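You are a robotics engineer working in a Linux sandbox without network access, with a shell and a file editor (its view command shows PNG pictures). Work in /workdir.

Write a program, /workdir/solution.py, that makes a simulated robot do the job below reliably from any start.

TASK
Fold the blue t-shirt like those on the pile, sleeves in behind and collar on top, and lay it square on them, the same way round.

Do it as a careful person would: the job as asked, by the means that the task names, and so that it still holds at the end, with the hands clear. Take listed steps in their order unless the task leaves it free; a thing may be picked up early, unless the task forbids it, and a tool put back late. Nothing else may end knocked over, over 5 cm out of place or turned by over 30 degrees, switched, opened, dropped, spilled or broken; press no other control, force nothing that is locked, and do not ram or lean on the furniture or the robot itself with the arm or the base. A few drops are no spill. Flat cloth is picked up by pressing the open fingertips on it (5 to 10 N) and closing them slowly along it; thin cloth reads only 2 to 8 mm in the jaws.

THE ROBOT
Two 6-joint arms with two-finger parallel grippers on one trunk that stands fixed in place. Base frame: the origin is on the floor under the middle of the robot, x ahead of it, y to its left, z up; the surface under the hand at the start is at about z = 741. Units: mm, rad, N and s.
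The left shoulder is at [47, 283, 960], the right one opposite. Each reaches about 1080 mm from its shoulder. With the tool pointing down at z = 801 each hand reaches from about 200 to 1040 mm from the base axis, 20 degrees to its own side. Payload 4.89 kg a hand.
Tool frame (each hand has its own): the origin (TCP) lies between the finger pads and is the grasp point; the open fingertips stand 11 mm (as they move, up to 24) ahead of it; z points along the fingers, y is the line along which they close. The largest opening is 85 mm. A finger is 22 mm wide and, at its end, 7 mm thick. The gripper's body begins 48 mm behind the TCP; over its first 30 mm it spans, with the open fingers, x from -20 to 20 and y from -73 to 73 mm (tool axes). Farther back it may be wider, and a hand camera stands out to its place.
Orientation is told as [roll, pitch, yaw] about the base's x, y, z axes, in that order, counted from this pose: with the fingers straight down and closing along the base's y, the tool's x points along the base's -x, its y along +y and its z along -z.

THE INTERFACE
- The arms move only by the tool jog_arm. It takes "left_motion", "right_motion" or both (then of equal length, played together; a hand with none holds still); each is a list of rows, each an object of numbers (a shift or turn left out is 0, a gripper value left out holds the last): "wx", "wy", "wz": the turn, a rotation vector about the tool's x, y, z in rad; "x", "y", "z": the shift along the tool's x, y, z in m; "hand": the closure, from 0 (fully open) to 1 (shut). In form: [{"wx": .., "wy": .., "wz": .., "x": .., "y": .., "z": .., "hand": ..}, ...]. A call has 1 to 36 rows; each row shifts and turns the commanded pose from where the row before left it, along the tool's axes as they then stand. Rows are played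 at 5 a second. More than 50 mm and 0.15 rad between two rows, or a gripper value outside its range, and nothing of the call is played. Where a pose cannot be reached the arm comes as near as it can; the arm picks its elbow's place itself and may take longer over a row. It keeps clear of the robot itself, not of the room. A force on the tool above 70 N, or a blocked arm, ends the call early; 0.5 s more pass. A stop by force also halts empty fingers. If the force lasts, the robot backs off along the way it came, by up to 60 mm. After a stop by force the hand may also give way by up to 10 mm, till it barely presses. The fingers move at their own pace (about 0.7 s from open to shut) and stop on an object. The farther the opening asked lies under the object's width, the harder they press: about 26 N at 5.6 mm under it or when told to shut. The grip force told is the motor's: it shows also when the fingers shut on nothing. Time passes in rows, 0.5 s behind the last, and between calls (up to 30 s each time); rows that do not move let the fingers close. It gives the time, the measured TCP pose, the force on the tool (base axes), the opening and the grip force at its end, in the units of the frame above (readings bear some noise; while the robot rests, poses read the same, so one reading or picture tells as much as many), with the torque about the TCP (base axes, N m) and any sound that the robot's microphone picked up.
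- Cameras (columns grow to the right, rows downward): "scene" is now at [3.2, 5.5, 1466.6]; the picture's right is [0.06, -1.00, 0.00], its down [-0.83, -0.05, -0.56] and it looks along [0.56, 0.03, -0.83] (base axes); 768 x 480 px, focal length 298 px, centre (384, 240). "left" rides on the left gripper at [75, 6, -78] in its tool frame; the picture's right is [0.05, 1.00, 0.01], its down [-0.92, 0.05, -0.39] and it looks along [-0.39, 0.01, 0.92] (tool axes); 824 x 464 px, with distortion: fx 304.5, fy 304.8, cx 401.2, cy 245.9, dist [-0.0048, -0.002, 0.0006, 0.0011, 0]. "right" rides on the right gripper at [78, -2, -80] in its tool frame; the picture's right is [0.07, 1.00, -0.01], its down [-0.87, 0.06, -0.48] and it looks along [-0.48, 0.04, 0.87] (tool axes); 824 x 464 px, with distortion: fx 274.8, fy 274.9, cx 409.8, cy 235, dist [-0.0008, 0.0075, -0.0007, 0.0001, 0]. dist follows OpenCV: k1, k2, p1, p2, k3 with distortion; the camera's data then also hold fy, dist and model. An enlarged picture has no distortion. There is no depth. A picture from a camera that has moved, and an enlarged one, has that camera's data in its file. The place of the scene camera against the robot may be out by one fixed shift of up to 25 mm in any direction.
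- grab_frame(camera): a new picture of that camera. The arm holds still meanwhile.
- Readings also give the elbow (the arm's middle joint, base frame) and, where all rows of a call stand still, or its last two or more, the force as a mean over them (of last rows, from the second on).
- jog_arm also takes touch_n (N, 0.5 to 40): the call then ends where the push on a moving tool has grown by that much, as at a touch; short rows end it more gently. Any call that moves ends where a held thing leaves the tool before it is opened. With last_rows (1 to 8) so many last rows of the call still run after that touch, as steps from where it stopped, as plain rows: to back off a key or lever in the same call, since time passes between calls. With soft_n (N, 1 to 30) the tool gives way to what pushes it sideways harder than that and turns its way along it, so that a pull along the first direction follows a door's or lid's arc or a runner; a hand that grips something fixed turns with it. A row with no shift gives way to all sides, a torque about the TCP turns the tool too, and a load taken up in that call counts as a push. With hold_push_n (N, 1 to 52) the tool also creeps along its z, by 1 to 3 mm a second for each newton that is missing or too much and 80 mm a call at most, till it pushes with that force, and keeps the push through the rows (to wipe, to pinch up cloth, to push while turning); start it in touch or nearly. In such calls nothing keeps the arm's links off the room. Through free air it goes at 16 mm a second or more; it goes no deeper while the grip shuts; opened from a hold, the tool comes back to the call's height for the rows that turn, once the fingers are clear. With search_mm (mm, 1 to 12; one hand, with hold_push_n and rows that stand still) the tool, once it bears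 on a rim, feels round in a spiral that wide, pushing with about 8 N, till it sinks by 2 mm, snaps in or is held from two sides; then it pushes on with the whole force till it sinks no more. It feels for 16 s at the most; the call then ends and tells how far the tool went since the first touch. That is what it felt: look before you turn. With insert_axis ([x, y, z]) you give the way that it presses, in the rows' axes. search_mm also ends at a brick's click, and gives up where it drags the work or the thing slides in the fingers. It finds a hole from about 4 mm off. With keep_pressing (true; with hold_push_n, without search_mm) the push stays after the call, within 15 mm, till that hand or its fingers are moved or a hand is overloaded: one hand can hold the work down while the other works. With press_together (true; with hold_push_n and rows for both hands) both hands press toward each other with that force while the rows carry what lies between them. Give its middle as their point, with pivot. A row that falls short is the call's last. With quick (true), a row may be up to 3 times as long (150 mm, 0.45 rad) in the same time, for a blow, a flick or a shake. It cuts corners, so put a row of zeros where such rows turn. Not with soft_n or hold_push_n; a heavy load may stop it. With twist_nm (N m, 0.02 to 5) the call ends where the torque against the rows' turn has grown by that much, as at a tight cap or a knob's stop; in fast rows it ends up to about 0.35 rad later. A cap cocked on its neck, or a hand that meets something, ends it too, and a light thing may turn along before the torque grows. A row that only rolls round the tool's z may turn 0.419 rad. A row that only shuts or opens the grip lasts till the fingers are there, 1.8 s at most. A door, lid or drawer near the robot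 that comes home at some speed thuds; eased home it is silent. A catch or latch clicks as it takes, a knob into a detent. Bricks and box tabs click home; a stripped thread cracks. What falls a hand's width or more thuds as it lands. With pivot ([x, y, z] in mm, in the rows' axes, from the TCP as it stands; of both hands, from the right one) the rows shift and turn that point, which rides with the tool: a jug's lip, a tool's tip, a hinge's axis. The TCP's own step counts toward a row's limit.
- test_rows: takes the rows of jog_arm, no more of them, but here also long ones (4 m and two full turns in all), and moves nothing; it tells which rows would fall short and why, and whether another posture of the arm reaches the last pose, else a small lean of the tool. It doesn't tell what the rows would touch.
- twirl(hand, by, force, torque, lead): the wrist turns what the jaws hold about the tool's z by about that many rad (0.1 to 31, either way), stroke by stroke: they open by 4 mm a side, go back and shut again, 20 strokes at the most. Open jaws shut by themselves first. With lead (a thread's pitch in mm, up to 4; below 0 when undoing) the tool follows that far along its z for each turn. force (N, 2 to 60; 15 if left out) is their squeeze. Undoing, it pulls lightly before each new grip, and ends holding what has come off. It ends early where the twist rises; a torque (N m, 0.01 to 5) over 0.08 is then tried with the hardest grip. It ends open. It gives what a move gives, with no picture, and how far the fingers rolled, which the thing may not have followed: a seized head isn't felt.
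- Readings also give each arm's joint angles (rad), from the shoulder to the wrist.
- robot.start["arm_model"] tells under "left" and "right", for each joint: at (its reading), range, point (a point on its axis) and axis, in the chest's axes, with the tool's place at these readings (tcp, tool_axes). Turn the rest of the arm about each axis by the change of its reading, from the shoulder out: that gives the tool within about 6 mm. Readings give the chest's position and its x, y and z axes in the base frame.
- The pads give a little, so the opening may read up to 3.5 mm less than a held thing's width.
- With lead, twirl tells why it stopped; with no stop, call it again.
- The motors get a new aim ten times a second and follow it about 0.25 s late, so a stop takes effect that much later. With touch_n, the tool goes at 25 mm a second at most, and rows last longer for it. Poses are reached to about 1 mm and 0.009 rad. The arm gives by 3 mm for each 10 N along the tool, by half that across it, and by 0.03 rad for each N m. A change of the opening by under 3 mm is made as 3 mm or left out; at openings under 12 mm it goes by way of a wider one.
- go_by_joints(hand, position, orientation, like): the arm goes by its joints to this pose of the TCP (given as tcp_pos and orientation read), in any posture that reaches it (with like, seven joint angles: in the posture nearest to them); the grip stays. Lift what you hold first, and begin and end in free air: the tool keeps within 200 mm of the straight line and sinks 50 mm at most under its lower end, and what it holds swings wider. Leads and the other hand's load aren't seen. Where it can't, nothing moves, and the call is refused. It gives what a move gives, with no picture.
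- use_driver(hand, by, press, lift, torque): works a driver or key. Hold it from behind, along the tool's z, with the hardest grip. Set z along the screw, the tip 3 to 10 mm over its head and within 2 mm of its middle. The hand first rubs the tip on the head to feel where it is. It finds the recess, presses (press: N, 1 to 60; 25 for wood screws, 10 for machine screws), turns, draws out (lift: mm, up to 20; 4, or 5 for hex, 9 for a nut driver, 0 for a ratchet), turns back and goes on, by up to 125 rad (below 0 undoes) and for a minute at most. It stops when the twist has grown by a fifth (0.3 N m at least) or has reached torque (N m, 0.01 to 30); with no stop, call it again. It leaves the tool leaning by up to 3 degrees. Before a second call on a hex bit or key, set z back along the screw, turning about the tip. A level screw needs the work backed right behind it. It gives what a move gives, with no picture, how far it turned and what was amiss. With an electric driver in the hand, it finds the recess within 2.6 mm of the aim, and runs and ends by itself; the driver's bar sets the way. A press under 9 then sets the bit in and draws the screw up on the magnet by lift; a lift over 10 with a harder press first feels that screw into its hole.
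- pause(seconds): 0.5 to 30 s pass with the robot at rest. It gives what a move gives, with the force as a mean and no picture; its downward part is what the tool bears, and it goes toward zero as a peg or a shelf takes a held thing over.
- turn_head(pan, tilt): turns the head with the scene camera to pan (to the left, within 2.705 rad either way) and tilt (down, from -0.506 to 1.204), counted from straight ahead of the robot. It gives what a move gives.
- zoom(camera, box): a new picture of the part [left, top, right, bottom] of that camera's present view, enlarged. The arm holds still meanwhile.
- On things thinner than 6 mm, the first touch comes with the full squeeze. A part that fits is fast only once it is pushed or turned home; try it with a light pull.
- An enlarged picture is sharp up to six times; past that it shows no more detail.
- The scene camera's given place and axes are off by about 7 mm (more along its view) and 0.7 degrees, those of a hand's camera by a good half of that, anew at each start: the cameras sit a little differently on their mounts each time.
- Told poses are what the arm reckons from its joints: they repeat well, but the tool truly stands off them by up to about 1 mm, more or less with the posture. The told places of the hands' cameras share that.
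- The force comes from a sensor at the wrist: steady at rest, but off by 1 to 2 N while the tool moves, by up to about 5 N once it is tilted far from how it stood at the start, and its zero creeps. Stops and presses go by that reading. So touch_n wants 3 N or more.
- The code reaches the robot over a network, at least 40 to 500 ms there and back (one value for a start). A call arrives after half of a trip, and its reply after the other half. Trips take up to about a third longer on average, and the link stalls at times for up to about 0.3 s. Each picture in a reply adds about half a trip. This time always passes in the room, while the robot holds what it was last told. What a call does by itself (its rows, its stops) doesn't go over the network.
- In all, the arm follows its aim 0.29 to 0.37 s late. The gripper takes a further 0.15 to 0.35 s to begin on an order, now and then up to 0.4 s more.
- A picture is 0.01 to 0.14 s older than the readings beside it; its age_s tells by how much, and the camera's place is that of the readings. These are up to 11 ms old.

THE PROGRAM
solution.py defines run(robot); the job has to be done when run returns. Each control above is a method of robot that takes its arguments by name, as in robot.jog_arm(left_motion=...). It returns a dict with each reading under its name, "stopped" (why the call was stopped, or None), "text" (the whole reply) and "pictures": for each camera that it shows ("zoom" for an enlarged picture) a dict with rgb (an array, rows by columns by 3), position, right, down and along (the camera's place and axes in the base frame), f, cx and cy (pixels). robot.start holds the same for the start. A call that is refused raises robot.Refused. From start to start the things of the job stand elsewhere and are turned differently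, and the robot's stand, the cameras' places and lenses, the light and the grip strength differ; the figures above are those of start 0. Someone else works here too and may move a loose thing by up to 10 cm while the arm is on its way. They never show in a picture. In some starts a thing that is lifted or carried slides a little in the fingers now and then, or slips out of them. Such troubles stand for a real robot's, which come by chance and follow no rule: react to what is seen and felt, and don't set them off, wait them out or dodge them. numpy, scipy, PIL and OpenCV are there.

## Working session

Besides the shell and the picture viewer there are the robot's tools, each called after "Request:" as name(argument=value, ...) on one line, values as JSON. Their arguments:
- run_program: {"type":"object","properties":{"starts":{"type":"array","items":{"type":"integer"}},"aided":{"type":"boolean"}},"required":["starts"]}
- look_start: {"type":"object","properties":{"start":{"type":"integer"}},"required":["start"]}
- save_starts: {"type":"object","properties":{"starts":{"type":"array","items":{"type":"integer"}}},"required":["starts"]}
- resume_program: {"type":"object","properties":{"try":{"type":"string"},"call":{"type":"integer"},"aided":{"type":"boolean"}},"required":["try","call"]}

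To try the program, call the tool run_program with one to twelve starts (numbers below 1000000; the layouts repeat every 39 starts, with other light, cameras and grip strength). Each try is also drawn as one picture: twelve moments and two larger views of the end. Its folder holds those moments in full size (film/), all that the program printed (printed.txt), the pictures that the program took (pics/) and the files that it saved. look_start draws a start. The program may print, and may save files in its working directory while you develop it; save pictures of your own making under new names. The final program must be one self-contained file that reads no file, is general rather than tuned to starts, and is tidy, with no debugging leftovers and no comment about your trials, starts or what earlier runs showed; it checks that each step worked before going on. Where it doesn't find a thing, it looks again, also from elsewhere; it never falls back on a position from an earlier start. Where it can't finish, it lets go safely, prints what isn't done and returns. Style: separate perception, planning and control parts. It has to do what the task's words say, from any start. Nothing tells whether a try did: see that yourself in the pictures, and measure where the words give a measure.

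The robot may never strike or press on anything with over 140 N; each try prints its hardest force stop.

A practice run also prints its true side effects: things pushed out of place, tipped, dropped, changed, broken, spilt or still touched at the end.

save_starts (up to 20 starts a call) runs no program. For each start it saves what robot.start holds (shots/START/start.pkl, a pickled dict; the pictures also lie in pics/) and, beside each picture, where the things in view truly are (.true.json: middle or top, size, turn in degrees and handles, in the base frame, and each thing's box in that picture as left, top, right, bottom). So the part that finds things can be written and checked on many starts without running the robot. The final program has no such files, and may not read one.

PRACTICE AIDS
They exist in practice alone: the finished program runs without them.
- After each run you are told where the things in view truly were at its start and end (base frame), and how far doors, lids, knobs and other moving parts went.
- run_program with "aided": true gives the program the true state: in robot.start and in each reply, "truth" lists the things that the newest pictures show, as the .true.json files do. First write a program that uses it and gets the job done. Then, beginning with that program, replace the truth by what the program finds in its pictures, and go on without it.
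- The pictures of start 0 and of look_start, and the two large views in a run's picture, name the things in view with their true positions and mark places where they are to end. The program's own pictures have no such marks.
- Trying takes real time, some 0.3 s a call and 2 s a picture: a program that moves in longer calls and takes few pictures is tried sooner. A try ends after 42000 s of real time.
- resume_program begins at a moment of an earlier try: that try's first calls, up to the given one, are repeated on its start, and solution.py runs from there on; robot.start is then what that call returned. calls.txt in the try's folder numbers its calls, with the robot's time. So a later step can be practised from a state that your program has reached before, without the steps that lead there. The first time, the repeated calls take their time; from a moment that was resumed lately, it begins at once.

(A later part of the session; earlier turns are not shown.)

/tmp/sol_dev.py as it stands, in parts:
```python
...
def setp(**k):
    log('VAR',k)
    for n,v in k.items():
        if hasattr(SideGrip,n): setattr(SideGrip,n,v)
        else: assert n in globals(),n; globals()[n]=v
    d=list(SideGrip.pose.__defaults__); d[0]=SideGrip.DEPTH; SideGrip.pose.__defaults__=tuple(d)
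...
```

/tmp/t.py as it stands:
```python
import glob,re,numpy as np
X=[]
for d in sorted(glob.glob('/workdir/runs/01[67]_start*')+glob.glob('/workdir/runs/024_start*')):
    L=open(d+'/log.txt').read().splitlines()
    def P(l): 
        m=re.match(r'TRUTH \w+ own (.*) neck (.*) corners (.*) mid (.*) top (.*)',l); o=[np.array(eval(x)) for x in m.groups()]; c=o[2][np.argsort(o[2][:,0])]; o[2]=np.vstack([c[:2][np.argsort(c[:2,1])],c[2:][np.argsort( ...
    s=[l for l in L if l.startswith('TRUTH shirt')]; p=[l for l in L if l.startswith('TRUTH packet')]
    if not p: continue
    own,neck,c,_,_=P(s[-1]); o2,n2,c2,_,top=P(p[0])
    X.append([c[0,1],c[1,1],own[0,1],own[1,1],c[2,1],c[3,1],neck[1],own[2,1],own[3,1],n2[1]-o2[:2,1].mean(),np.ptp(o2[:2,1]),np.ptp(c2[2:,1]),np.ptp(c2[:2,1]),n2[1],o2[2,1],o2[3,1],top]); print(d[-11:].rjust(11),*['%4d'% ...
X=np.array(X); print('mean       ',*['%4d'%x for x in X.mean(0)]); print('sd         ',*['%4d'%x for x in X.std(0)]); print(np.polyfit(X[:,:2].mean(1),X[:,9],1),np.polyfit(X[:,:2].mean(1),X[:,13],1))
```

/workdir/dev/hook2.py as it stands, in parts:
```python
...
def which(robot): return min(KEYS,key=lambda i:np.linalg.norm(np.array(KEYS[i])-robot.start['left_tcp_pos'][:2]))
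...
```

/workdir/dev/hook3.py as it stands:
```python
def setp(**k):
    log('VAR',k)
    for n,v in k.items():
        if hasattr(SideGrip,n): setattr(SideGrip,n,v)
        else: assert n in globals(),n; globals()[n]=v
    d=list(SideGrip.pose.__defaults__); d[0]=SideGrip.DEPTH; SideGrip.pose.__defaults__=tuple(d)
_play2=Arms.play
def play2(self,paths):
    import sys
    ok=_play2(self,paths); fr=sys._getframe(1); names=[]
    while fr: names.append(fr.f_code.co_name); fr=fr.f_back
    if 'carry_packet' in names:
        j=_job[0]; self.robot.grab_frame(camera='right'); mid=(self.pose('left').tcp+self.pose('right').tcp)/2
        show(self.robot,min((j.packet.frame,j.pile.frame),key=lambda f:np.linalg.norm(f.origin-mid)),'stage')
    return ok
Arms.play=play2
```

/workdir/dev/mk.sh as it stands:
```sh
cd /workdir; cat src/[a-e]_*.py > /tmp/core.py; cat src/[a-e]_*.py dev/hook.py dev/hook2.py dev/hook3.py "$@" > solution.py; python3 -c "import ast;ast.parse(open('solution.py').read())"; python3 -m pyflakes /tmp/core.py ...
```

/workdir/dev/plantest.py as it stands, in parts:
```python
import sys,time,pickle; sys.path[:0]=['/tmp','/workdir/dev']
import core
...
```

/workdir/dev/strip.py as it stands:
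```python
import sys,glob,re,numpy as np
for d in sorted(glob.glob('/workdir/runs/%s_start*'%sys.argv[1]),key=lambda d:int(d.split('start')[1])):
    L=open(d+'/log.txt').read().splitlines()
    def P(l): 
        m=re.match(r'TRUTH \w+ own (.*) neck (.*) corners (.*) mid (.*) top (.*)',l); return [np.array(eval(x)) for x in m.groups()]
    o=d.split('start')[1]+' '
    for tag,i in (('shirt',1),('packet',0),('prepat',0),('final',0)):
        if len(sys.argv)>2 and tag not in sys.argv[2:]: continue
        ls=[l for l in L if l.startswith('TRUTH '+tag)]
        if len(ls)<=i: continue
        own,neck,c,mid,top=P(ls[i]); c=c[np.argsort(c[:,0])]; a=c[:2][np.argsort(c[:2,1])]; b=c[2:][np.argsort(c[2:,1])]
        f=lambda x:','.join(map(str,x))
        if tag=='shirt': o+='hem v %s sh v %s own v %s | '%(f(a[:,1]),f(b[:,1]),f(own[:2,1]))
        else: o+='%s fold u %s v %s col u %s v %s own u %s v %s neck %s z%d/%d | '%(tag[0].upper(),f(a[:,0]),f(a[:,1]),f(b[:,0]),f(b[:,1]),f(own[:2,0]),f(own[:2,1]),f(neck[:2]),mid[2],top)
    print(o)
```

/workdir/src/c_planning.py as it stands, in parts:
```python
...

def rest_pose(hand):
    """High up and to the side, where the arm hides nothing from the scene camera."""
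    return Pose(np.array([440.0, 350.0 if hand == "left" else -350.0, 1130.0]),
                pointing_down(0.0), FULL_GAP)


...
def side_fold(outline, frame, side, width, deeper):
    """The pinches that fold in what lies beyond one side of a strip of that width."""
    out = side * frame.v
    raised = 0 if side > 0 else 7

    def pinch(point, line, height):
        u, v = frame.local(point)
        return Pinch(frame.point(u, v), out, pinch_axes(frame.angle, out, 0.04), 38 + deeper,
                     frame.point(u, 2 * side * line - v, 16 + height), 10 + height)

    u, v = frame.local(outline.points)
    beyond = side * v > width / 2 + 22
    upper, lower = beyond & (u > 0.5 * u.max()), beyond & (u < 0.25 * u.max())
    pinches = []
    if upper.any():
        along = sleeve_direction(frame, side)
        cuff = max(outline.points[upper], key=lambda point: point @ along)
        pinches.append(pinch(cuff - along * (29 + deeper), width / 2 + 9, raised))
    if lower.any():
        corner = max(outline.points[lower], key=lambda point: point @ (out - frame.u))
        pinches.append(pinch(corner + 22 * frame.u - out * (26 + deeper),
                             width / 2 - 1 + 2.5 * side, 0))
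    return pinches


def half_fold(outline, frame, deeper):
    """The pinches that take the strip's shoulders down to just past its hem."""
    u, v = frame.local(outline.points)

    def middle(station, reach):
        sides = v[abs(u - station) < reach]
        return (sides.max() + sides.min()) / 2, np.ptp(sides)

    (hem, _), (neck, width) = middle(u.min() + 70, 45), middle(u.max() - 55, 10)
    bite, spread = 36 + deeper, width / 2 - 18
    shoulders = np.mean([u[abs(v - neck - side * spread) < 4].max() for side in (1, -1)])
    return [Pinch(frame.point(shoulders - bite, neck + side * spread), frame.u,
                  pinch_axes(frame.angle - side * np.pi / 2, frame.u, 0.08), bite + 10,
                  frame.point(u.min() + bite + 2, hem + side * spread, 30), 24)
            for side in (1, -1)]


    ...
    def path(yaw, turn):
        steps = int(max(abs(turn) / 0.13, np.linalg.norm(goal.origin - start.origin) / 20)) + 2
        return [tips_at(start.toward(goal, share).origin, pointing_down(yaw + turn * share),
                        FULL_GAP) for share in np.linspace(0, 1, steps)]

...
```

Request:
run_program(starts=[78,79,80,82,83,84,85,88,92,94,95,96])

```text
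start 78: the program ran to its end; ended at 192 s after 99 calls; force stops 0; side effects: none; picture: runs/025_start78/film.png
truly, at the start (base frame, mm): blue t-shirt middle [554.0, -31.0, 743.0], its own corners (two of the hem, then the upper outer ends) [[394.0, -268.0, 743.0], [279.0, 45.0, 743.0], [574.0, 245.0, 744.0], [749.0, -229.0, 744.0]], the middle of its top edge [744.0, 39.0, 742.0], 100% lying open; folded t-shirt middle [416.0, -385.0, 771.0]; folded t-shirt middle [420.0, -377.0, 751.0]
truly, at the end (base frame, mm): blue t-shirt middle [401.0, -387.0, 792.0], its own corners (two of the hem, then the upper outer ends) [[476.0, -350.0, 790.0], [489.0, -403.0, 789.0], [417.0, -307.0, 798.0], [449.0, -433.0, 792.0]], the middle of its top edge [516.0, -353.0, 783.0], 28% lying open; folded t-shirt middle [416.0, -385.0, 770.0]; folded t-shirt middle [420.0, -377.0, 751.0]
The blue t-shirt lies folded on the pile.

start 79: the program ran to its end; ended at 148 s after 98 calls; force stops 0; side effects: none; picture: runs/025_start79/film.png
truly, at the start (base frame, mm): blue t-shirt middle [513.0, -63.0, 752.0], its own corners (two of the hem, then the upper outer ends) [[298.0, -252.0, 751.0], [266.0, 80.0, 752.0], [603.0, 199.0, 752.0], [651.0, -303.0, 752.0]], the middle of its top edge [715.0, -44.0, 751.0], 100% lying open; folded t-shirt middle [501.0, -539.0, 779.0]; folded t-shirt middle [509.0, -537.0, 759.0]
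truly, at the end (base frame, mm): blue t-shirt middle [499.0, -527.0, 804.0], its own corners (two of the hem, then the upper outer ends) [[586.0, -557.0, 799.0], [558.0, -598.0, 796.0], [558.0, -479.0, 807.0], [483.0, -589.0, 807.0]], the middle of its top edge [587.0, -582.0, 791.0], 24% lying open; folded t-shirt middle [501.0, -539.0, 778.0]; folded t-shirt middle [510.0, -537.0, 759.0]
The blue t-shirt lies folded on the pile.

start 80: the program ran to its end; ended at 155 s after 98 calls; force stops 0; side effects: none; picture: runs/025_start80/film.png
truly, at the start (base frame, mm): blue t-shirt middle [643.0, 46.0, 752.0], its own corners (two of the hem, then the upper outer ends) [[398.0, -100.0, 751.0], [427.0, 231.0, 751.0], [780.0, 287.0, 752.0], [735.0, -215.0, 751.0]], the middle of its top edge [845.0, 28.0, 751.0], 100% lying open; folded t-shirt middle [556.0, -375.0, 779.0]; folded t-shirt middle [565.0, -376.0, 759.0]
truly, at the end (base frame, mm): blue t-shirt middle [557.0, -359.0, 802.0], its own corners (two of the hem, then the upper outer ends) [[621.0, -425.0, 802.0], [576.0, -446.0, 802.0], [623.0, -353.0, 811.0], [534.0, -416.0, 794.0]], the middle of its top edge [626.0, -447.0, 791.0], 26% lying open; folded t-shirt middle [557.0, -376.0, 778.0]; folded t-shirt middle [565.0, -377.0, 759.0]
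The blue t-shirt lies folded on the pile.

start 82: the program ran to its end; ended at 161 s after 100 calls; force stops 0; side effects: none; picture: runs/025_start82/film.png
truly, at the start (base frame, mm): blue t-shirt middle [541.0, 160.0, 738.0], its own corners (two of the hem, then the upper outer ends) [[371.0, -69.0, 738.0], [271.0, 249.0, 738.0], [576.0, 434.0, 738.0], [720.0, -47.0, 737.0]], the middle of its top edge [735.0, 219.0, 737.0], 100% lying open; folded t-shirt middle [452.0, -364.0, 766.0]; folded t-shirt middle [450.0, -356.0, 746.0]
truly, at the end (base frame, mm): blue t-shirt middle [443.0, -367.0, 788.0], its own corners (two of the hem, then the upper outer ends) [[468.0, -277.0, 786.0], [507.0, -301.0, 785.0], [402.0, -315.0, 798.0], [507.0, -368.0, 783.0]], the middle of its top edge [503.0, -279.0, 781.0], 25% lying open; folded t-shirt middle [452.0, -363.0, 765.0]; folded t-shirt middle [449.0, -355.0, 745.0]
The blue t-shirt lies folded on the pile.

start 83: the program ran to its end; ended at 149 s after 99 calls; force stops 0; side effects: none; picture: runs/025_start83/film.png
truly, at the start (base frame, mm): blue t-shirt middle [605.0, 47.0, 743.0], its own corners (two of the hem, then the upper outer ends) [[385.0, -136.0, 743.0], [362.0, 196.0, 743.0], [701.0, 307.0, 744.0], [737.0, -197.0, 744.0]], the middle of its top edge [807.0, 61.0, 742.0], 100% lying open; folded t-shirt middle [514.0, -296.0, 771.0]; folded t-shirt middle [521.0, -291.0, 751.0]
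truly, at the end (base frame, mm): blue t-shirt middle [506.0, -286.0, 795.0], its own corners (two of the hem, then the upper outer ends) [[596.0, -284.0, 788.0], [576.0, -342.0, 789.0], [539.0, -220.0, 801.0], [524.0, -356.0, 796.0]], the middle of its top edge [614.0, -305.0, 783.0], 26% lying open; folded t-shirt middle [514.0, -296.0, 770.0]; folded t-shirt middle [521.0, -291.0, 750.0]
The blue t-shirt lies folded on the pile.

start 84: the program ran to its end; ended at 182 s after 99 calls; force stops 0; side effects: none; picture: runs/025_start84/film.png
truly, at the start (base frame, mm): blue t-shirt middle [655.0, 67.0, 739.0], its own corners (two of the hem, then the upper outer ends) [[408.0, -77.0, 739.0], [440.0, 255.0, 739.0], [793.0, 307.0, 740.0], [745.0, -195.0, 740.0]], the middle of its top edge [857.0, 48.0, 739.0], 100% lying open; folded t-shirt middle [496.0, -348.0, 767.0]; folded t-shirt middle [491.0, -341.0, 747.0]
truly, at the end (base frame, mm): blue t-shirt middle [489.0, -357.0, 790.0], its own corners (two of the hem, then the upper outer ends) [[481.0, -265.0, 785.0], [531.0, -286.0, 787.0], [428.0, -314.0, 798.0], [566.0, -342.0, 794.0]], the middle of its top edge [500.0, -241.0, 779.0], 25% lying open; folded t-shirt middle [496.0, -347.0, 766.0]; folded t-shirt middle [491.0, -341.0, 747.0]
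The blue t-shirt lies folded on the pile.

start 85: the program ran to its end; ended at 143 s after 99 calls; force stops 0; side effects: none; picture: runs/025_start85/film.png
truly, at the start (base frame, mm): blue t-shirt middle [608.0, 49.0, 740.0], its own corners (two of the hem, then the upper outer ends) [[392.0, -138.0, 739.0], [362.0, 194.0, 740.0], [699.0, 311.0, 740.0], [745.0, -192.0, 740.0]], the middle of its top edge [810.0, 68.0, 739.0], 100% lying open; folded t-shirt middle [521.0, -420.0, 767.0]; folded t-shirt middle [527.0, -414.0, 748.0]
truly, at the end (base frame, mm): blue t-shirt middle [516.0, -416.0, 793.0], its own corners (two of the hem, then the upper outer ends) [[603.0, -399.0, 789.0], [604.0, -435.0, 790.0], [533.0, -354.0, 800.0], [544.0, -472.0, 795.0]], the middle of its top edge [617.0, -419.0, 780.0], 24% lying open; folded t-shirt middle [521.0, -420.0, 767.0]; folded t-shirt middle [527.0, -414.0, 747.0]
The blue t-shirt lies folded on the pile.

start 88: the program ran to its end; ended at 153 s after 100 calls; force stops 0; side effects: none; picture: runs/025_start88/film.png
truly, at the start (base frame, mm): blue t-shirt middle [675.0, -115.0, 740.0], its own corners (two of the hem, then the upper outer ends) [[479.0, -322.0, 740.0], [417.0, 5.0, 740.0], [741.0, 154.0, 741.0], [835.0, -342.0, 741.0]], the middle of its top edge [875.0, -78.0, 740.0], 100% lying open; folded t-shirt middle [548.0, -540.0, 768.0]; folded t-shirt middle [553.0, -533.0, 748.0]
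truly, at the end (base frame, mm): blue t-shirt middle [540.0, -534.0, 792.0], its own corners (two of the hem, then the upper outer ends) [[616.0, -500.0, 788.0], [630.0, -544.0, 786.0], [548.0, -458.0, 798.0], [581.0, -590.0, 795.0]], the middle of its top edge [640.0, -514.0, 780.0], 24% lying open; folded t-shirt middle [548.0, -540.0, 767.0]; folded t-shirt middle [553.0, -533.0, 748.0]
The blue t-shirt lies folded on the pile.

start 92: the program ran to its end; ended at 197 s after 99 calls; force stops 0; side effects: none; picture: runs/025_start92/film.png
truly, at the start (base frame, mm): blue t-shirt middle [655.0, -29.0, 743.0], its own corners (two of the hem, then the upper outer ends) [[437.0, -214.0, 742.0], [410.0, 118.0, 743.0], [749.0, 231.0, 743.0], [789.0, -272.0, 743.0]], the middle of its top edge [857.0, -13.0, 742.0], 100% lying open; folded t-shirt middle [530.0, -409.0, 770.0]; folded t-shirt middle [537.0, -412.0, 750.0]
truly, at the end (base frame, mm): blue t-shirt middle [521.0, -402.0, 792.0], its own corners (two of the hem, then the upper outer ends) [[580.0, -486.0, 795.0], [528.0, -502.0, 790.0], [592.0, -402.0, 804.0], [459.0, -446.0, 797.0]], the middle of its top edge [558.0, -500.0, 790.0], 24% lying open; folded t-shirt middle [530.0, -410.0, 769.0]; folded t-shirt middle [537.0, -413.0, 750.0]
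The blue t-shirt lies folded on the pile.

start 94: the program ran to its end; ended at 146 s after 100 calls; force stops 0; side effects: none; picture: runs/025_start94/film.png
truly, at the start (base frame, mm): blue t-shirt middle [551.0, -19.0, 732.0], its own corners (two of the hem, then the upper outer ends) [[317.0, -183.0, 732.0], [321.0, 150.0, 732.0], [668.0, 232.0, 733.0], [662.0, -272.0, 733.0]], the middle of its top edge [753.0, -21.0, 732.0], 100% lying open; folded t-shirt middle [416.0, -444.0, 760.0]; folded t-shirt middle [413.0, -437.0, 740.0]
truly, at the end (base frame, mm): blue t-shirt middle [416.0, -453.0, 783.0], its own corners (two of the hem, then the upper outer ends) [[426.0, -359.0, 779.0], [476.0, -381.0, 781.0], [368.0, -407.0, 791.0], [487.0, -447.0, 788.0]], the middle of its top edge [460.0, -355.0, 774.0], 25% lying open; folded t-shirt middle [416.0, -444.0, 759.0]; folded t-shirt middle [413.0, -436.0, 740.0]
The blue t-shirt lies folded on the pile.

start 95: the program ran to its end; ended at 171 s after 98 calls; force stops 0; side effects: none; picture: runs/025_start95/film.png
truly, at the start (base frame, mm): blue t-shirt middle [633.0, -53.0, 750.0], its own corners (two of the hem, then the upper outer ends) [[439.0, -263.0, 749.0], [372.0, 63.0, 749.0], [694.0, 217.0, 750.0], [796.0, -277.0, 750.0]], the middle of its top edge [831.0, -12.0, 749.0], 100% lying open; folded t-shirt middle [533.0, -489.0, 777.0]; folded t-shirt middle [541.0, -493.0, 757.0]
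truly, at the end (base frame, mm): blue t-shirt middle [524.0, -480.0, 800.0], its own corners (two of the hem, then the upper outer ends) [[584.0, -552.0, 798.0], [537.0, -565.0, 796.0], [591.0, -488.0, 809.0], [483.0, -533.0, 802.0]], the middle of its top edge [566.0, -584.0, 789.0], 26% lying open; folded t-shirt middle [533.0, -490.0, 776.0]; folded t-shirt middle [541.0, -493.0, 757.0]
The blue t-shirt lies folded on the pile.

start 96: the program ran to its end; ended at 146 s after 100 calls; force stops 0; side effects: none; picture: runs/025_start96/film.png
truly, at the start (base frame, mm): blue t-shirt middle [576.0, 121.0, 737.0], its own corners (two of the hem, then the upper outer ends) [[352.0, -55.0, 737.0], [337.0, 277.0, 737.0], [680.0, 378.0, 738.0], [702.0, -126.0, 738.0]], the middle of its top edge [778.0, 130.0, 737.0], 100% lying open; folded t-shirt middle [521.0, -335.0, 765.0]; folded t-shirt middle [522.0, -327.0, 745.0]
truly, at the end (base frame, mm): blue t-shirt middle [509.0, -338.0, 789.0], its own corners (two of the hem, then the upper outer ends) [[559.0, -278.0, 776.0], [583.0, -315.0, 776.0], [488.0, -270.0, 794.0], [547.0, -373.0, 787.0]], the middle of its top edge [592.0, -279.0, 777.0], 23% lying open; folded t-shirt middle [521.0, -335.0, 764.0]; folded t-shirt middle [522.0, -327.0, 744.0]
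The blue t-shirt lies folded on the pile.
```

```bash
cd /workdir && python3 dev/res.py 025 | cut -c1-300
```

```text
78 2.0/2.0 1.5/1.5 3.6/1.5 [[1,0.8,0,1],[-1,0.8,0,1]] | L227 W184 [-1,2] a-0.8 o8 | L225 W181 [-1,1] a2.0 o8 n3 top  EDGE 11
79 2.2/2.2 1.5/1.9 7.0/7.8 [[1,0.8,0.3,-1],[-1,0.8,0,-1]] | L216 W180 [-2,-2] a-2.4 o7 | L199 W179 [1,7] a-0.6 o11 n3 top  EDGE 8
80 2.0/2.4 3.2/2.4 4.1/6.0 [[1,0.8,0.4,-1],[-1,0.8,-0.1,-1]] | L219 W182 [-9,-1] a1.4 o8 | L220 W185 [-2,9] a-0.4 o9 n3 top  EDGE 11
82 2.5/2.5 3.6/3.2 5.1/6.5 [[1,0.8,-0.4,-1],[-1,0.8,0,1]] | L213 W181 [-2,-2] a3.8 o8 | L209 W183 [2,4] a-0.5 o10 n3 top  EDGE 7
83 2.1/2.1 2.1/2.3 3.9/5.2 [[1,0.8,0,-1],[-1,0.8,0,-1]] | L219 W180 [1,-3] a-0.4 o9 | L209 W183 [1,8] a1.4 o10 n3 top  EDGE 12
84 2.1/2.1 2.1/1.5 3.3/2.7 [[1,0.8,-0.5,1],[-1,0.8,0.2,1]] | L224 W178 [-1,-1] a-0.4 o7 | L220 W179 [0,5] a2.4 o7 n3 top  EDGE 10
85 2.1/2.1 1.6/1.6 3.7/3.2 [[1,0.8,0,-1],[-1,0.8,0,-1]] | L211 W173 [-8,0] a-1.1 o6 | L198 W179 [3,1] a-1.2 o5 n3 top  EDGE 11 SHORT left 8.6 0.02 
88 2.9/2.5 2.1/2.1 7.2/6.1 [[1,0.8,0,1],[-1,0.8,0,1]] | L220 W174 [-4,-1] a-0.2 o6 | L200 W176 [2,6] a0.6 o10 n3 top  EDGE 8
92 2.1/2.4 2.1/2.1 3.8/5.6 [[-1,0.8,0.4,-1],[1,0.65,0.4,1]] | L210 W171 [-8,1] a-2.5 o4 | L210 W175 [-1,-9] a-0.2 o8 n3 top  EDGE 12
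94 1.6/1.9 1.6/1.6 2.9/3.1 [[1,0.65,-0.7,-1],[-1,0.8,-0.3,-1]] | L216 W176 [5,4] a-3.7 o7 | L213 W184 [1,-7] a-0.3 o6 n3 top  EDGE 10
95 2.4/2.4 2.4/2.1 3.8/3.8 [[-1,0.65,0.7,1],[1,0.8,0.5,1]] | L218 W182 [-4,-2] a-0.6 o9 | L216 W183 [-0,-8] a0.4 o11 n3 top  EDGE 10
96 2.1/2.8 2.4/2.1 3.8/5.6 [[1,0.8,0,1],[-1,0.8,0,1]] | L210 W176 [-6,0] a-0.4 o8 | L197 W169 [-2,4] a0.4 o11 n3 top  EDGE 10
```

View /tmp/m.png

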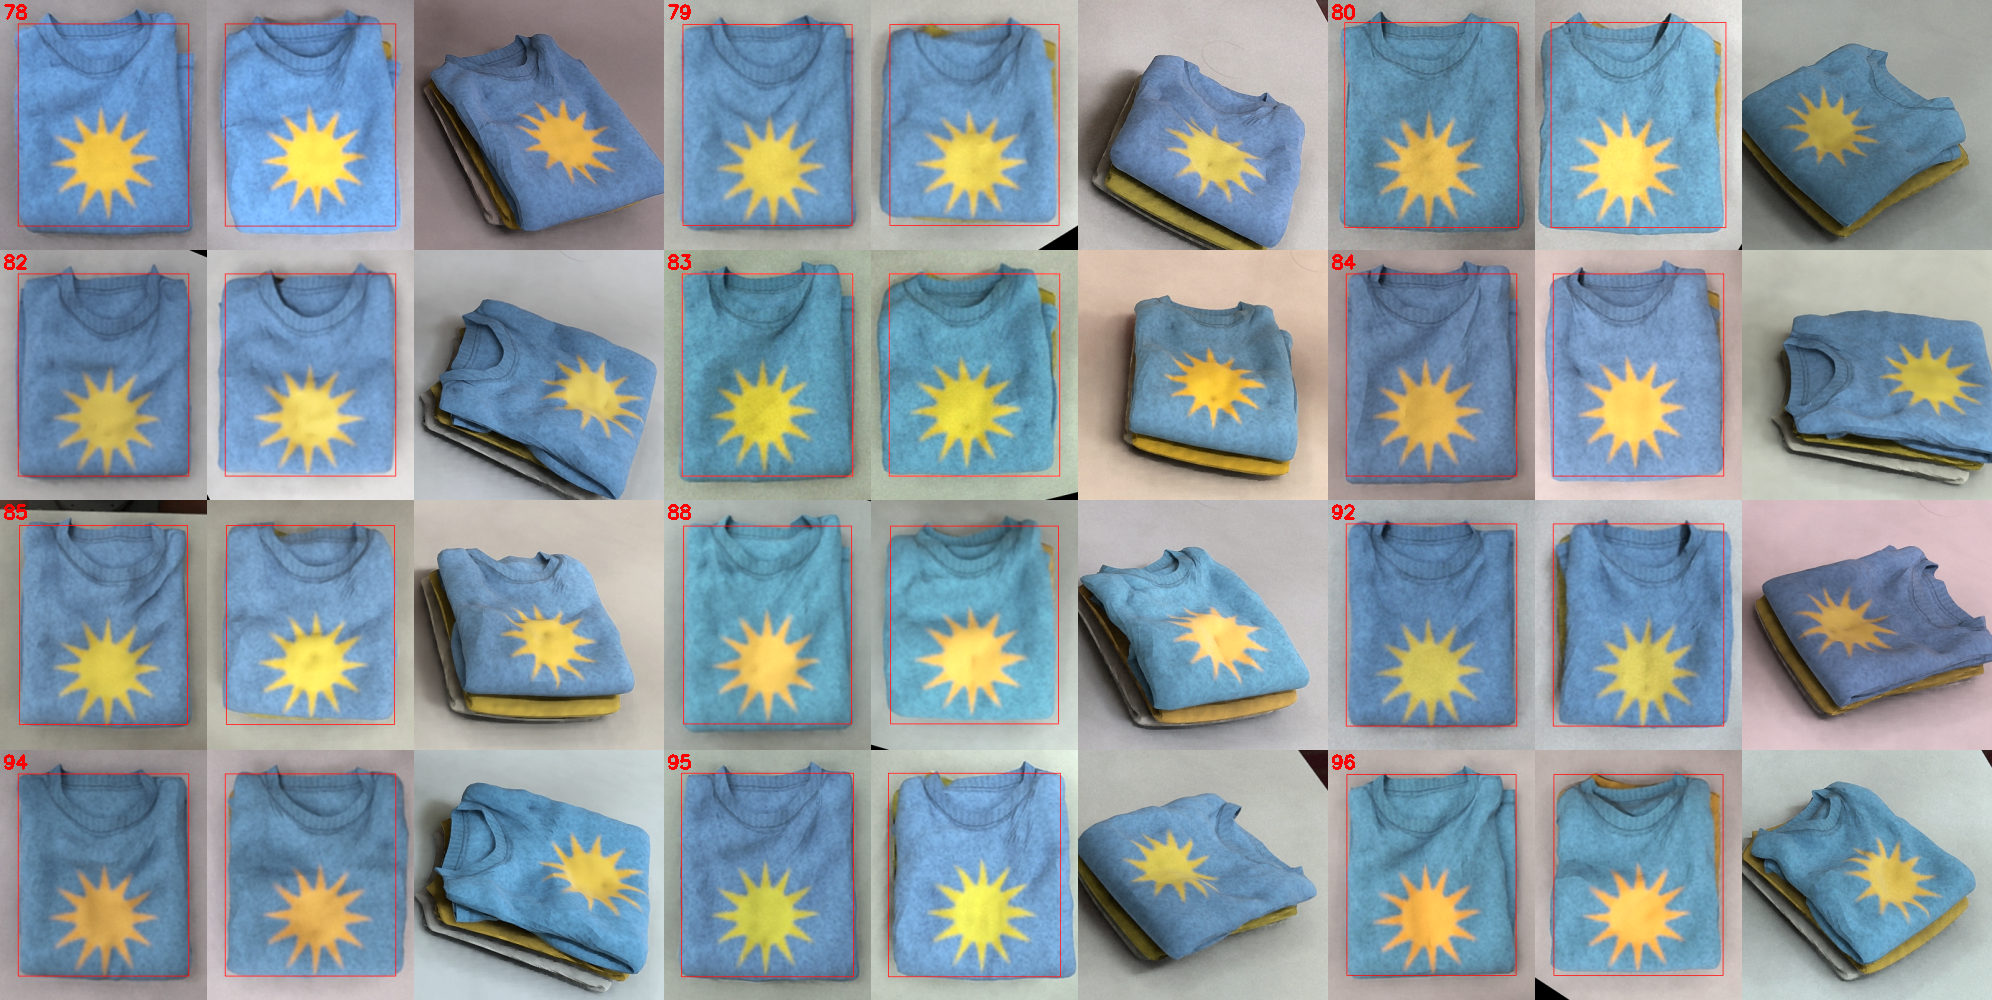

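```bash
cd /workdir && rm -rf src_025 && cp -r src src_025 && python3 - <<'EOF'
import sys; sys.path.insert(0,'/workdir/dev'); from ed import *
sub(C,"width / 2 + 9, raised","width / 2 + SLEEVE, raised")
sub(C,"width / 2 - 1 + 2.5 * side","width / 2 + HEM + 2.5 * side")
sub(C,"hem + side * spread, 30)","hem + OFFS + side * spread, 30)")
sub(C,"def rest_pose","SLEEVE, HEM, OFFS = 13, -1, 3\n\n\ndef rest_pose")
EOF
cat > dev/v1.py <<'EOF'
def variant(robot):
    setp(HEM=-1 if which(robot)%2 else -5)
EOF
bash dev/mk.sh dev/v1.py
```

```text
(no output)
```

Request:
run_program(starts=[0,1,2,3,4,5,6,7,12,13,17,18], aided=true)

```text
start 0: the program ran to its end; ended at 160 s after 99 calls; force stops 0; side effects: none; picture: runs/026_start0/film.png
truly, at the start (base frame, mm): blue t-shirt middle [554.0, -31.0, 743.0], its own corners (two of the hem, then the upper outer ends) [[394.0, -268.0, 743.0], [279.0, 45.0, 743.0], [574.0, 245.0, 744.0], [749.0, -229.0, 744.0]], the middle of its top edge [744.0, 39.0, 742.0], 100% lying open; folded t-shirt middle [416.0, -385.0, 771.0]; folded t-shirt middle [420.0, -377.0, 751.0]
truly, at the end (base frame, mm): blue t-shirt middle [407.0, -385.0, 796.0], its own corners (two of the hem, then the upper outer ends) [[489.0, -347.0, 787.0], [495.0, -389.0, 788.0], [422.0, -320.0, 798.0], [446.0, -431.0, 794.0]], the middle of its top edge [505.0, -358.0, 783.0], 25% lying open; folded t-shirt middle [416.0, -385.0, 770.0]; folded t-shirt middle [420.0, -377.0, 751.0]
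The blue t-shirt lies folded on the pile.

start 1: the program ran to its end; ended at 155 s after 98 calls; force stops 0; side effects: none; picture: runs/026_start1/film.png
truly, at the start (base frame, mm): blue t-shirt middle [513.0, -63.0, 752.0], its own corners (two of the hem, then the upper outer ends) [[298.0, -252.0, 751.0], [266.0, 80.0, 752.0], [603.0, 199.0, 752.0], [651.0, -303.0, 752.0]], the middle of its top edge [715.0, -44.0, 751.0], 100% lying open; folded t-shirt middle [501.0, -539.0, 779.0]; folded t-shirt middle [509.0, -537.0, 759.0]
truly, at the end (base frame, mm): blue t-shirt middle [492.0, -537.0, 803.0], its own corners (two of the hem, then the upper outer ends) [[583.0, -564.0, 796.0], [551.0, -613.0, 799.0], [545.0, -504.0, 809.0], [488.0, -610.0, 808.0]], the middle of its top edge [586.0, -594.0, 791.0], 27% lying open; folded t-shirt middle [501.0, -539.0, 778.0]; folded t-shirt middle [509.0, -537.0, 759.0]
The blue t-shirt lies folded on the pile.

start 2: the program ran to its end; ended at 146 s after 98 calls; force stops 0; side effects: none; picture: runs/026_start2/film.png
truly, at the start (base frame, mm): blue t-shirt middle [643.0, 46.0, 752.0], its own corners (two of the hem, then the upper outer ends) [[398.0, -100.0, 751.0], [427.0, 231.0, 751.0], [780.0, 287.0, 752.0], [735.0, -215.0, 751.0]], the middle of its top edge [845.0, 28.0, 751.0], 100% lying open; folded t-shirt middle [556.0, -375.0, 779.0]; folded t-shirt middle [565.0, -376.0, 759.0]
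truly, at the end (base frame, mm): blue t-shirt middle [553.0, -365.0, 803.0], its own corners (two of the hem, then the upper outer ends) [[613.0, -431.0, 803.0], [575.0, -442.0, 798.0], [609.0, -359.0, 806.0], [520.0, -422.0, 801.0]], the middle of its top edge [609.0, -452.0, 791.0], 25% lying open; folded t-shirt middle [556.0, -375.0, 778.0]; folded t-shirt middle [565.0, -377.0, 759.0]
The blue t-shirt lies folded on the pile.

start 3: the program ran to its end; ended at 139 s after 99 calls; force stops 0; side effects: none; picture: runs/026_start3/film.png
truly, at the start (base frame, mm): blue t-shirt middle [597.0, -29.0, 742.0], its own corners (two of the hem, then the upper outer ends) [[412.0, -241.0, 746.0], [336.0, 82.0, 742.0], [652.0, 240.0, 743.0], [762.0, -250.0, 743.0]], the middle of its top edge [795.0, 15.0, 741.0], 100% lying open; folded t-shirt middle [543.0, -314.0, 769.0]; folded t-shirt middle [548.0, -308.0, 749.0]
truly, at the end (base frame, mm): blue t-shirt middle [532.0, -305.0, 793.0], its own corners (two of the hem, then the upper outer ends) [[625.0, -282.0, 794.0], [629.0, -329.0, 794.0], [558.0, -240.0, 804.0], [556.0, -368.0, 791.0]], the middle of its top edge [641.0, -307.0, 793.0], 25% lying open; folded t-shirt middle [541.0, -313.0, 768.0]; folded t-shirt middle [549.0, -308.0, 749.0]
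The blue t-shirt lies folded on the pile.

start 4: the program ran to its end; ended at 142 s after 99 calls; force stops 0; side effects: none; picture: runs/026_start4/film.png
truly, at the start (base frame, mm): blue t-shirt middle [541.0, 160.0, 738.0], its own corners (two of the hem, then the upper outer ends) [[371.0, -69.0, 738.0], [271.0, 249.0, 738.0], [576.0, 434.0, 738.0], [720.0, -47.0, 737.0]], the middle of its top edge [735.0, 219.0, 737.0], 100% lying open; folded t-shirt middle [452.0, -364.0, 766.0]; folded t-shirt middle [450.0, -356.0, 746.0]
truly, at the end (base frame, mm): blue t-shirt middle [448.0, -368.0, 789.0], its own corners (two of the hem, then the upper outer ends) [[470.0, -282.0, 785.0], [508.0, -306.0, 788.0], [416.0, -311.0, 795.0], [508.0, -368.0, 787.0]], the middle of its top edge [505.0, -276.0, 778.0], 27% lying open; folded t-shirt middle [452.0, -364.0, 765.0]; folded t-shirt middle [450.0, -356.0, 745.0]
The blue t-shirt lies folded on the pile.

start 5: the program ran to its end; ended at 144 s after 99 calls; force stops 0; side effects: none; picture: runs/026_start5/film.png
truly, at the start (base frame, mm): blue t-shirt middle [605.0, 47.0, 743.0], its own corners (two of the hem, then the upper outer ends) [[385.0, -136.0, 743.0], [362.0, 196.0, 743.0], [701.0, 307.0, 744.0], [737.0, -197.0, 744.0]], the middle of its top edge [807.0, 61.0, 742.0], 100% lying open; folded t-shirt middle [514.0, -296.0, 771.0]; folded t-shirt middle [521.0, -291.0, 751.0]
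truly, at the end (base frame, mm): blue t-shirt middle [507.0, -292.0, 796.0], its own corners (two of the hem, then the upper outer ends) [[593.0, -269.0, 786.0], [578.0, -329.0, 783.0], [542.0, -242.0, 803.0], [518.0, -356.0, 795.0]], the middle of its top edge [608.0, -307.0, 783.0], 24% lying open; folded t-shirt middle [514.0, -296.0, 770.0]; folded t-shirt middle [521.0, -291.0, 750.0]
The blue t-shirt lies folded on the pile.

start 6: the program ran to its end; ended at 159 s after 99 calls; force stops 0; side effects: none; picture: runs/026_start6/film.png
truly, at the start (base frame, mm): blue t-shirt middle [655.0, 67.0, 739.0], its own corners (two of the hem, then the upper outer ends) [[408.0, -77.0, 739.0], [440.0, 255.0, 739.0], [793.0, 307.0, 740.0], [745.0, -195.0, 740.0]], the middle of its top edge [857.0, 48.0, 739.0], 100% lying open; folded t-shirt middle [496.0, -348.0, 767.0]; folded t-shirt middle [491.0, -341.0, 747.0]
truly, at the end (base frame, mm): blue t-shirt middle [491.0, -354.0, 789.0], its own corners (two of the hem, then the upper outer ends) [[489.0, -266.0, 794.0], [529.0, -273.0, 789.0], [437.0, -315.0, 798.0], [545.0, -335.0, 787.0]], the middle of its top edge [511.0, -256.0, 779.0], 24% lying open; folded t-shirt middle [496.0, -347.0, 766.0]; folded t-shirt middle [491.0, -340.0, 746.0]
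The blue t-shirt lies folded on the pile.

start 7: the program ran to its end; ended at 183 s after 101 calls; force stops 0; side effects: none; picture: runs/026_start7/film.png
truly, at the start (base frame, mm): blue t-shirt middle [608.0, 49.0, 740.0], its own corners (two of the hem, then the upper outer ends) [[392.0, -138.0, 739.0], [362.0, 194.0, 740.0], [699.0, 311.0, 740.0], [745.0, -192.0, 740.0]], the middle of its top edge [810.0, 68.0, 739.0], 100% lying open; folded t-shirt middle [521.0, -420.0, 767.0]; folded t-shirt middle [527.0, -414.0, 748.0]
truly, at the end (base frame, mm): blue t-shirt middle [515.0, -417.0, 793.0], its own corners (two of the hem, then the upper outer ends) [[602.0, -394.0, 787.0], [601.0, -441.0, 787.0], [544.0, -352.0, 804.0], [547.0, -478.0, 800.0]], the middle of its top edge [620.0, -416.0, 780.0], 24% lying open; folded t-shirt middle [521.0, -420.0, 767.0]; folded t-shirt middle [527.0, -414.0, 747.0]
The blue t-shirt lies folded on the pile.

start 12: the program ran to its end; ended at 287 s after 137 calls; force stops 0; side effects: none; picture: runs/026_start12/film.png
truly, at the start (base frame, mm): blue t-shirt middle [644.0, 50.0, 733.0], its own corners (two of the hem, then the upper outer ends) [[541.0, -216.0, 733.0], [359.0, 62.0, 733.0], [602.0, 324.0, 734.0], [878.0, -99.0, 734.0]], the middle of its top edge [813.0, 161.0, 733.0], 100% lying open; folded t-shirt middle [530.0, -430.0, 761.0]; folded t-shirt middle [538.0, -433.0, 741.0]
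truly, at the end (base frame, mm): blue t-shirt middle [531.0, -421.0, 783.0], its own corners (two of the hem, then the upper outer ends) [[580.0, -482.0, 779.0], [542.0, -497.0, 779.0], [597.0, -434.0, 793.0], [492.0, -485.0, 784.0]], the middle of its top edge [578.0, -521.0, 773.0], 26% lying open; folded t-shirt middle [530.0, -431.0, 760.0]; folded t-shirt middle [538.0, -433.0, 740.0]
The blue t-shirt lies folded on the pile.

start 13: the program ran to its end; ended at 160 s after 100 calls; force stops 0; side effects: none; picture: runs/026_start13/film.png
truly, at the start (base frame, mm): blue t-shirt middle [573.0, -57.0, 737.0], its own corners (two of the hem, then the upper outer ends) [[382.0, -269.0, 736.0], [312.0, 56.0, 737.0], [632.0, 214.0, 737.0], [739.0, -279.0, 737.0]], the middle of its top edge [771.0, -14.0, 736.0], 100% lying open; folded t-shirt middle [400.0, -441.0, 764.0]; folded t-shirt middle [402.0, -433.0, 745.0]
truly, at the end (base frame, mm): blue t-shirt middle [393.0, -444.0, 789.0], its own corners (two of the hem, then the upper outer ends) [[458.0, -380.0, 785.0], [477.0, -421.0, 787.0], [385.0, -388.0, 798.0], [443.0, -489.0, 787.0]], the middle of its top edge [485.0, -394.0, 776.0], 24% lying open; folded t-shirt middle [400.0, -442.0, 764.0]; folded t-shirt middle [402.0, -433.0, 744.0]
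The blue t-shirt lies folded on the pile.

start 17: the program ran to its end; ended at 169 s after 100 calls; force stops 0; side effects: none; picture: runs/026_start17/film.png
truly, at the start (base frame, mm): blue t-shirt middle [633.0, -53.0, 750.0], its own corners (two of the hem, then the upper outer ends) [[439.0, -263.0, 749.0], [372.0, 63.0, 749.0], [694.0, 217.0, 750.0], [796.0, -277.0, 750.0]], the middle of its top edge [831.0, -12.0, 749.0], 100% lying open; folded t-shirt middle [533.0, -489.0, 777.0]; folded t-shirt middle [541.0, -493.0, 757.0]
truly, at the end (base frame, mm): blue t-shirt middle [527.0, -483.0, 800.0], its own corners (two of the hem, then the upper outer ends) [[570.0, -542.0, 796.0], [531.0, -559.0, 795.0], [588.0, -492.0, 804.0], [488.0, -534.0, 801.0]], the middle of its top edge [568.0, -566.0, 789.0], 24% lying open; folded t-shirt middle [533.0, -490.0, 776.0]; folded t-shirt middle [541.0, -493.0, 757.0]
Stopped: the shirt is laid down, but it sticks out by 17 mm. Not done: squaring it up.

start 18: the program ran to its end; ended at 151 s after 103 calls; force stops 0; side effects: none; picture: runs/026_start18/film.png
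truly, at the start (base frame, mm): blue t-shirt middle [576.0, 121.0, 737.0], its own corners (two of the hem, then the upper outer ends) [[352.0, -55.0, 737.0], [337.0, 277.0, 737.0], [679.0, 378.0, 738.0], [702.0, -126.0, 738.0]], the middle of its top edge [778.0, 130.0, 737.0], 100% lying open; folded t-shirt middle [521.0, -335.0, 765.0]; folded t-shirt middle [522.0, -327.0, 745.0]
truly, at the end (base frame, mm): blue t-shirt middle [512.0, -339.0, 788.0], its own corners (two of the hem, then the upper outer ends) [[573.0, -290.0, 785.0], [591.0, -308.0, 789.0], [506.0, -273.0, 790.0], [561.0, -377.0, 791.0]], the middle of its top edge [607.0, -280.0, 777.0], 26% lying open; folded t-shirt middle [521.0, -335.0, 764.0]; folded t-shirt middle [522.0, -327.0, 744.0]
The blue t-shirt lies folded on the pile.
```

```bash
cd /workdir && python3 dev/res.py 026 | cut -c1-250; sed -e "s#glob.glob('/workdir/runs/01\[67\]_start\*')+glob.glob('/workdir/runs/024_start\*')#glob.glob('/workdir/runs/%s_start*'%sys.argv[1])#" -e 's/^import glob/import sys,glob/' /tmp/t.py > dev/half.py; python3 dev/half.py 026; python3 dev/strip.py 026 final
```

```text
0 {'HEM': -5} 4.1/3.2 4.4/3.6 3.6/4.4 C58.0/58.5 [[1,0.8,0,1],[-1,0.8,0,1]] | L216 W182 [-8,1] a-1.5 o10 | L201 W189 [-1,-0] a-0.1 o8 n3 top 38,37,33 EDGE 7
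1 {'HEM': -1} 2.0/2.0 2.0/2.4 6.4/6.0 C58.4/58.0 [[1,0.8,0.3,-1],[-1,0.8,0,-1]] | L219 W183 [-6,1] a0.9 o7 | L213 W183 [1,-5] a0.7 o8 n3 top 33,32,34 EDGE 9
2 {'HEM': -5} 2.7/2.3 2.3/2.0 4.7/4.3 C58.1/58.5 [[1,0.8,0.4,-1],[-1,0.8,-0.1,-1]] | L210 W180 [5,-7] a2.6 o11 | L202 W186 [-1,-1] a0.2 o9 n3 top 35,34,38 EDGE 7
3 {'HEM': -1} 1.4/2.2 2.2/1.4 5.0/3.6 C58.3/58.3 [[1,0.8,0,-1],[-1,0.8,0,-1]] | L216 W176 [-1,-3] a0.7 o7 | L208 W177 [2,6] a-0.5 o5 n3 top 34,33,33 EDGE 8 SHORT left 10.3 0.02 
4 {'HEM': -5} 1.9/2.8 2.5/1.9 3.7/3.7 C58.0/58.3 [[1,0.8,-0.4,-1],[-1,0.8,0,1]] | L218 W185 [-3,-3] a-0.0 o9 | L214 W196 [3,0] a0.5 o8 n3 top 47,45,39 EDGE 9
5 {'HEM': -1} 2.0/2.0 2.5/2.0 5.6/3.1 C58.0/58.5 [[1,0.8,0,-1],[-1,0.8,0,-1]] | L211 W178 [-2,-2] a1.2 o6 | L195 W180 [3,0] a1.6 o8 n3 top 33,31,36 EDGE 13
6 {'HEM': -5} 2.9/2.9 2.3/2.9 7.6/7.6 C58.3/58.0 [[1,0.8,-0.5,1],[-1,0.65,0,1]] | L216 W177 [-1,-5] a1.0 o8 | L209 W181 [-1,2] a-0.4 o11 n3 top 34,34,38 EDGE 3
7 {'HEM': -1} 1.9/2.7 1.9/1.6 4.9/4.1 C58.3/58.1 [[1,0.8,0,-1],[-1,0.8,0,-1]] | L213 W171 [-8,-0] a-0.0 o6 | L200 W174 [4,5] a-0.7 o8 n3 top 39,39,38 EDGE 8
12 {'HEM': -5} 1.5/2.1 0.0/2.1 1.5/2.1 3.3/2.1 C57.9/57.9 [[1,0.65,0.6,-1],[-1,0.8,-0.2,-1]] | L222 W181 [1,-4] a-0.7 o13 | L220 W183 [0,1] a-2.8 o9 n5 top 38,37,36,35,43 EDGE 9 SHORT left 9.4 0.01 
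13 {'HEM': -1} 2.5/2.5 2.1/2.5 2.9/4.0 C58.0/58.3 [[1,0.8,-0.4,1],[-1,0.8,0,1]] | L215 W172 [-10,0] a-1.3 o6 | L203 W172 [1,-1] a0.4 o9 n3 top 38,38,42 EDGE 6
17 {'HEM': -1} 3.6/2.0 2.0/2.3 4.3/3.6 C58.3/58.0 [[-1,0.65,0.7,1],[1,0.8,0.4,1]] | L216 W181 [3,-2] a1.0 o8 | L196 W182 [-5,-2] a1.0 o17 n3 top 38,37,40 EDGE 14 Stopped: the shirt is laid down, but it sticks out by 17 mm. Not
18 {'HEM': -5} 2.4/2.4 2.4/2.7 4.3/7.3 C58.3/58.1 [[1,0.8,0,1],[-1,0.8,0,1]] | L217 W177 [-4,6] a0.5 o8 | L213 W183 [2,-0] a-2.0 o8 n3 top 37,36,38 EDGE 7
/026_start0  -89   80  -14   17  -88   90    1  -57   58    2   30  168  173   -1   57  -52   38
/026_start1  -87   89  -16   30  -85   88   -3  -54   56    7   49  169  178   -2   54  -61   33
026_start12  -86   80  -19   11  -92   85   -4  -59   43    5   38  157  167    7   58  -56   38
026_start13  -87   80  -21   14  -79   81    0  -49   65    0   35  164  165    3   56  -66   38
026_start17  -90   70  -19   22  -91   89    1  -58   47    9   44  167  175    1   53  -53   38
026_start18  -76   82   -2   11  -90   81    0  -54   48    1   13  161  167   -8   54  -56   37
/026_start2  -85   75  -14   18  -91   87   -1  -49   56    0   35  169  183   -1   51  -53   35
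/026_start3  -83   85  -11   19  -79   84    3  -59   59   -4   34  171  167   -4   64  -57   34
/026_start4  -82   85  -17   18  -90   91    1  -57   47   -6   36  170  176   -5   56  -47   47
/026_start5  -85   82  -16   20  -82   82    1  -55   53    2   36  160  175    1   54  -56   33
/026_start6  -83   83  -16   15  -87   87    5  -57   52   -4   32  168  167   -6   57  -49   34
/026_start7  -83   84  -19   16  -85   85    4  -55   57    0   37  165  167   -7   54  -61   39
mean         -84   81  -15   17  -86   85    0  -55   53    1   34  165  171   -1   55  -55   37
sd             3    4    4    4    4    3    2    3    6    4    8    4    5    4    3    5    3
[-0.66322343 -0.09134003] [-0.76128485 -3.13386161]
0 F fold u -90,-92 v -91,84 col u 90,97 v -88,81 own u 84,80 v 18,-25 neck 97,3 z12/33 | 
1 F fold u -103,-104 v -93,86 col u 97,97 v -90,83 own u 85,85 v 22,-37 neck 104,-2 z13/34 | 
2 F fold u -95,-88 v -90,96 col u 99,92 v -79,84 own u 83,71 v 17,-21 neck 98,2 z17/38 | 
3 F fold u -98,-93 v -76,90 col u 104,102 v -78,84 own u 92,95 v 26,-21 neck 107,0 z10/33 | 
4 F fold u -85,-99 v -97,89 col u 107,98 v -86,88 own u 84,82 v 23,-22 neck 107,-4 z15/39 | 
5 F fold u -87,-92 v -94,83 col u 100,93 v -80,86 own u 75,73 v 40,-22 neck 98,6 z14/36 | 
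6 F fold u -102,-90 v -88,85 col u 101,93 v -84,82 own u 82,83 v 20,-21 neck 96,1 z15/38 | 
7 F fold u -97,-84 v -75,89 col u 105,101 v -76,92 own u 88,87 v 29,-18 neck 106,7 z10/38 | 
12 F fold u -109,-94 v -73,92 col u 99,109 v -81,85 own u 72,70 v 25,-16 neck 107,7 z14/43 | 
13 F fold u -99,-102 v -83,84 col u 91,93 v -76,79 own u 80,79 v 28,-18 neck 98,3 z15/42 | 
17 F fold u -90,-92 v -98,79 col u 109,84 v -78,81 own u 67,69 v 13,-29 neck 89,3 z18/40 | 
18 F fold u -101,-97 v -82,86 col u 104,102 v -86,77 own u 72,77 v 6,-19 neck 106,-5 z14/38 | 
```

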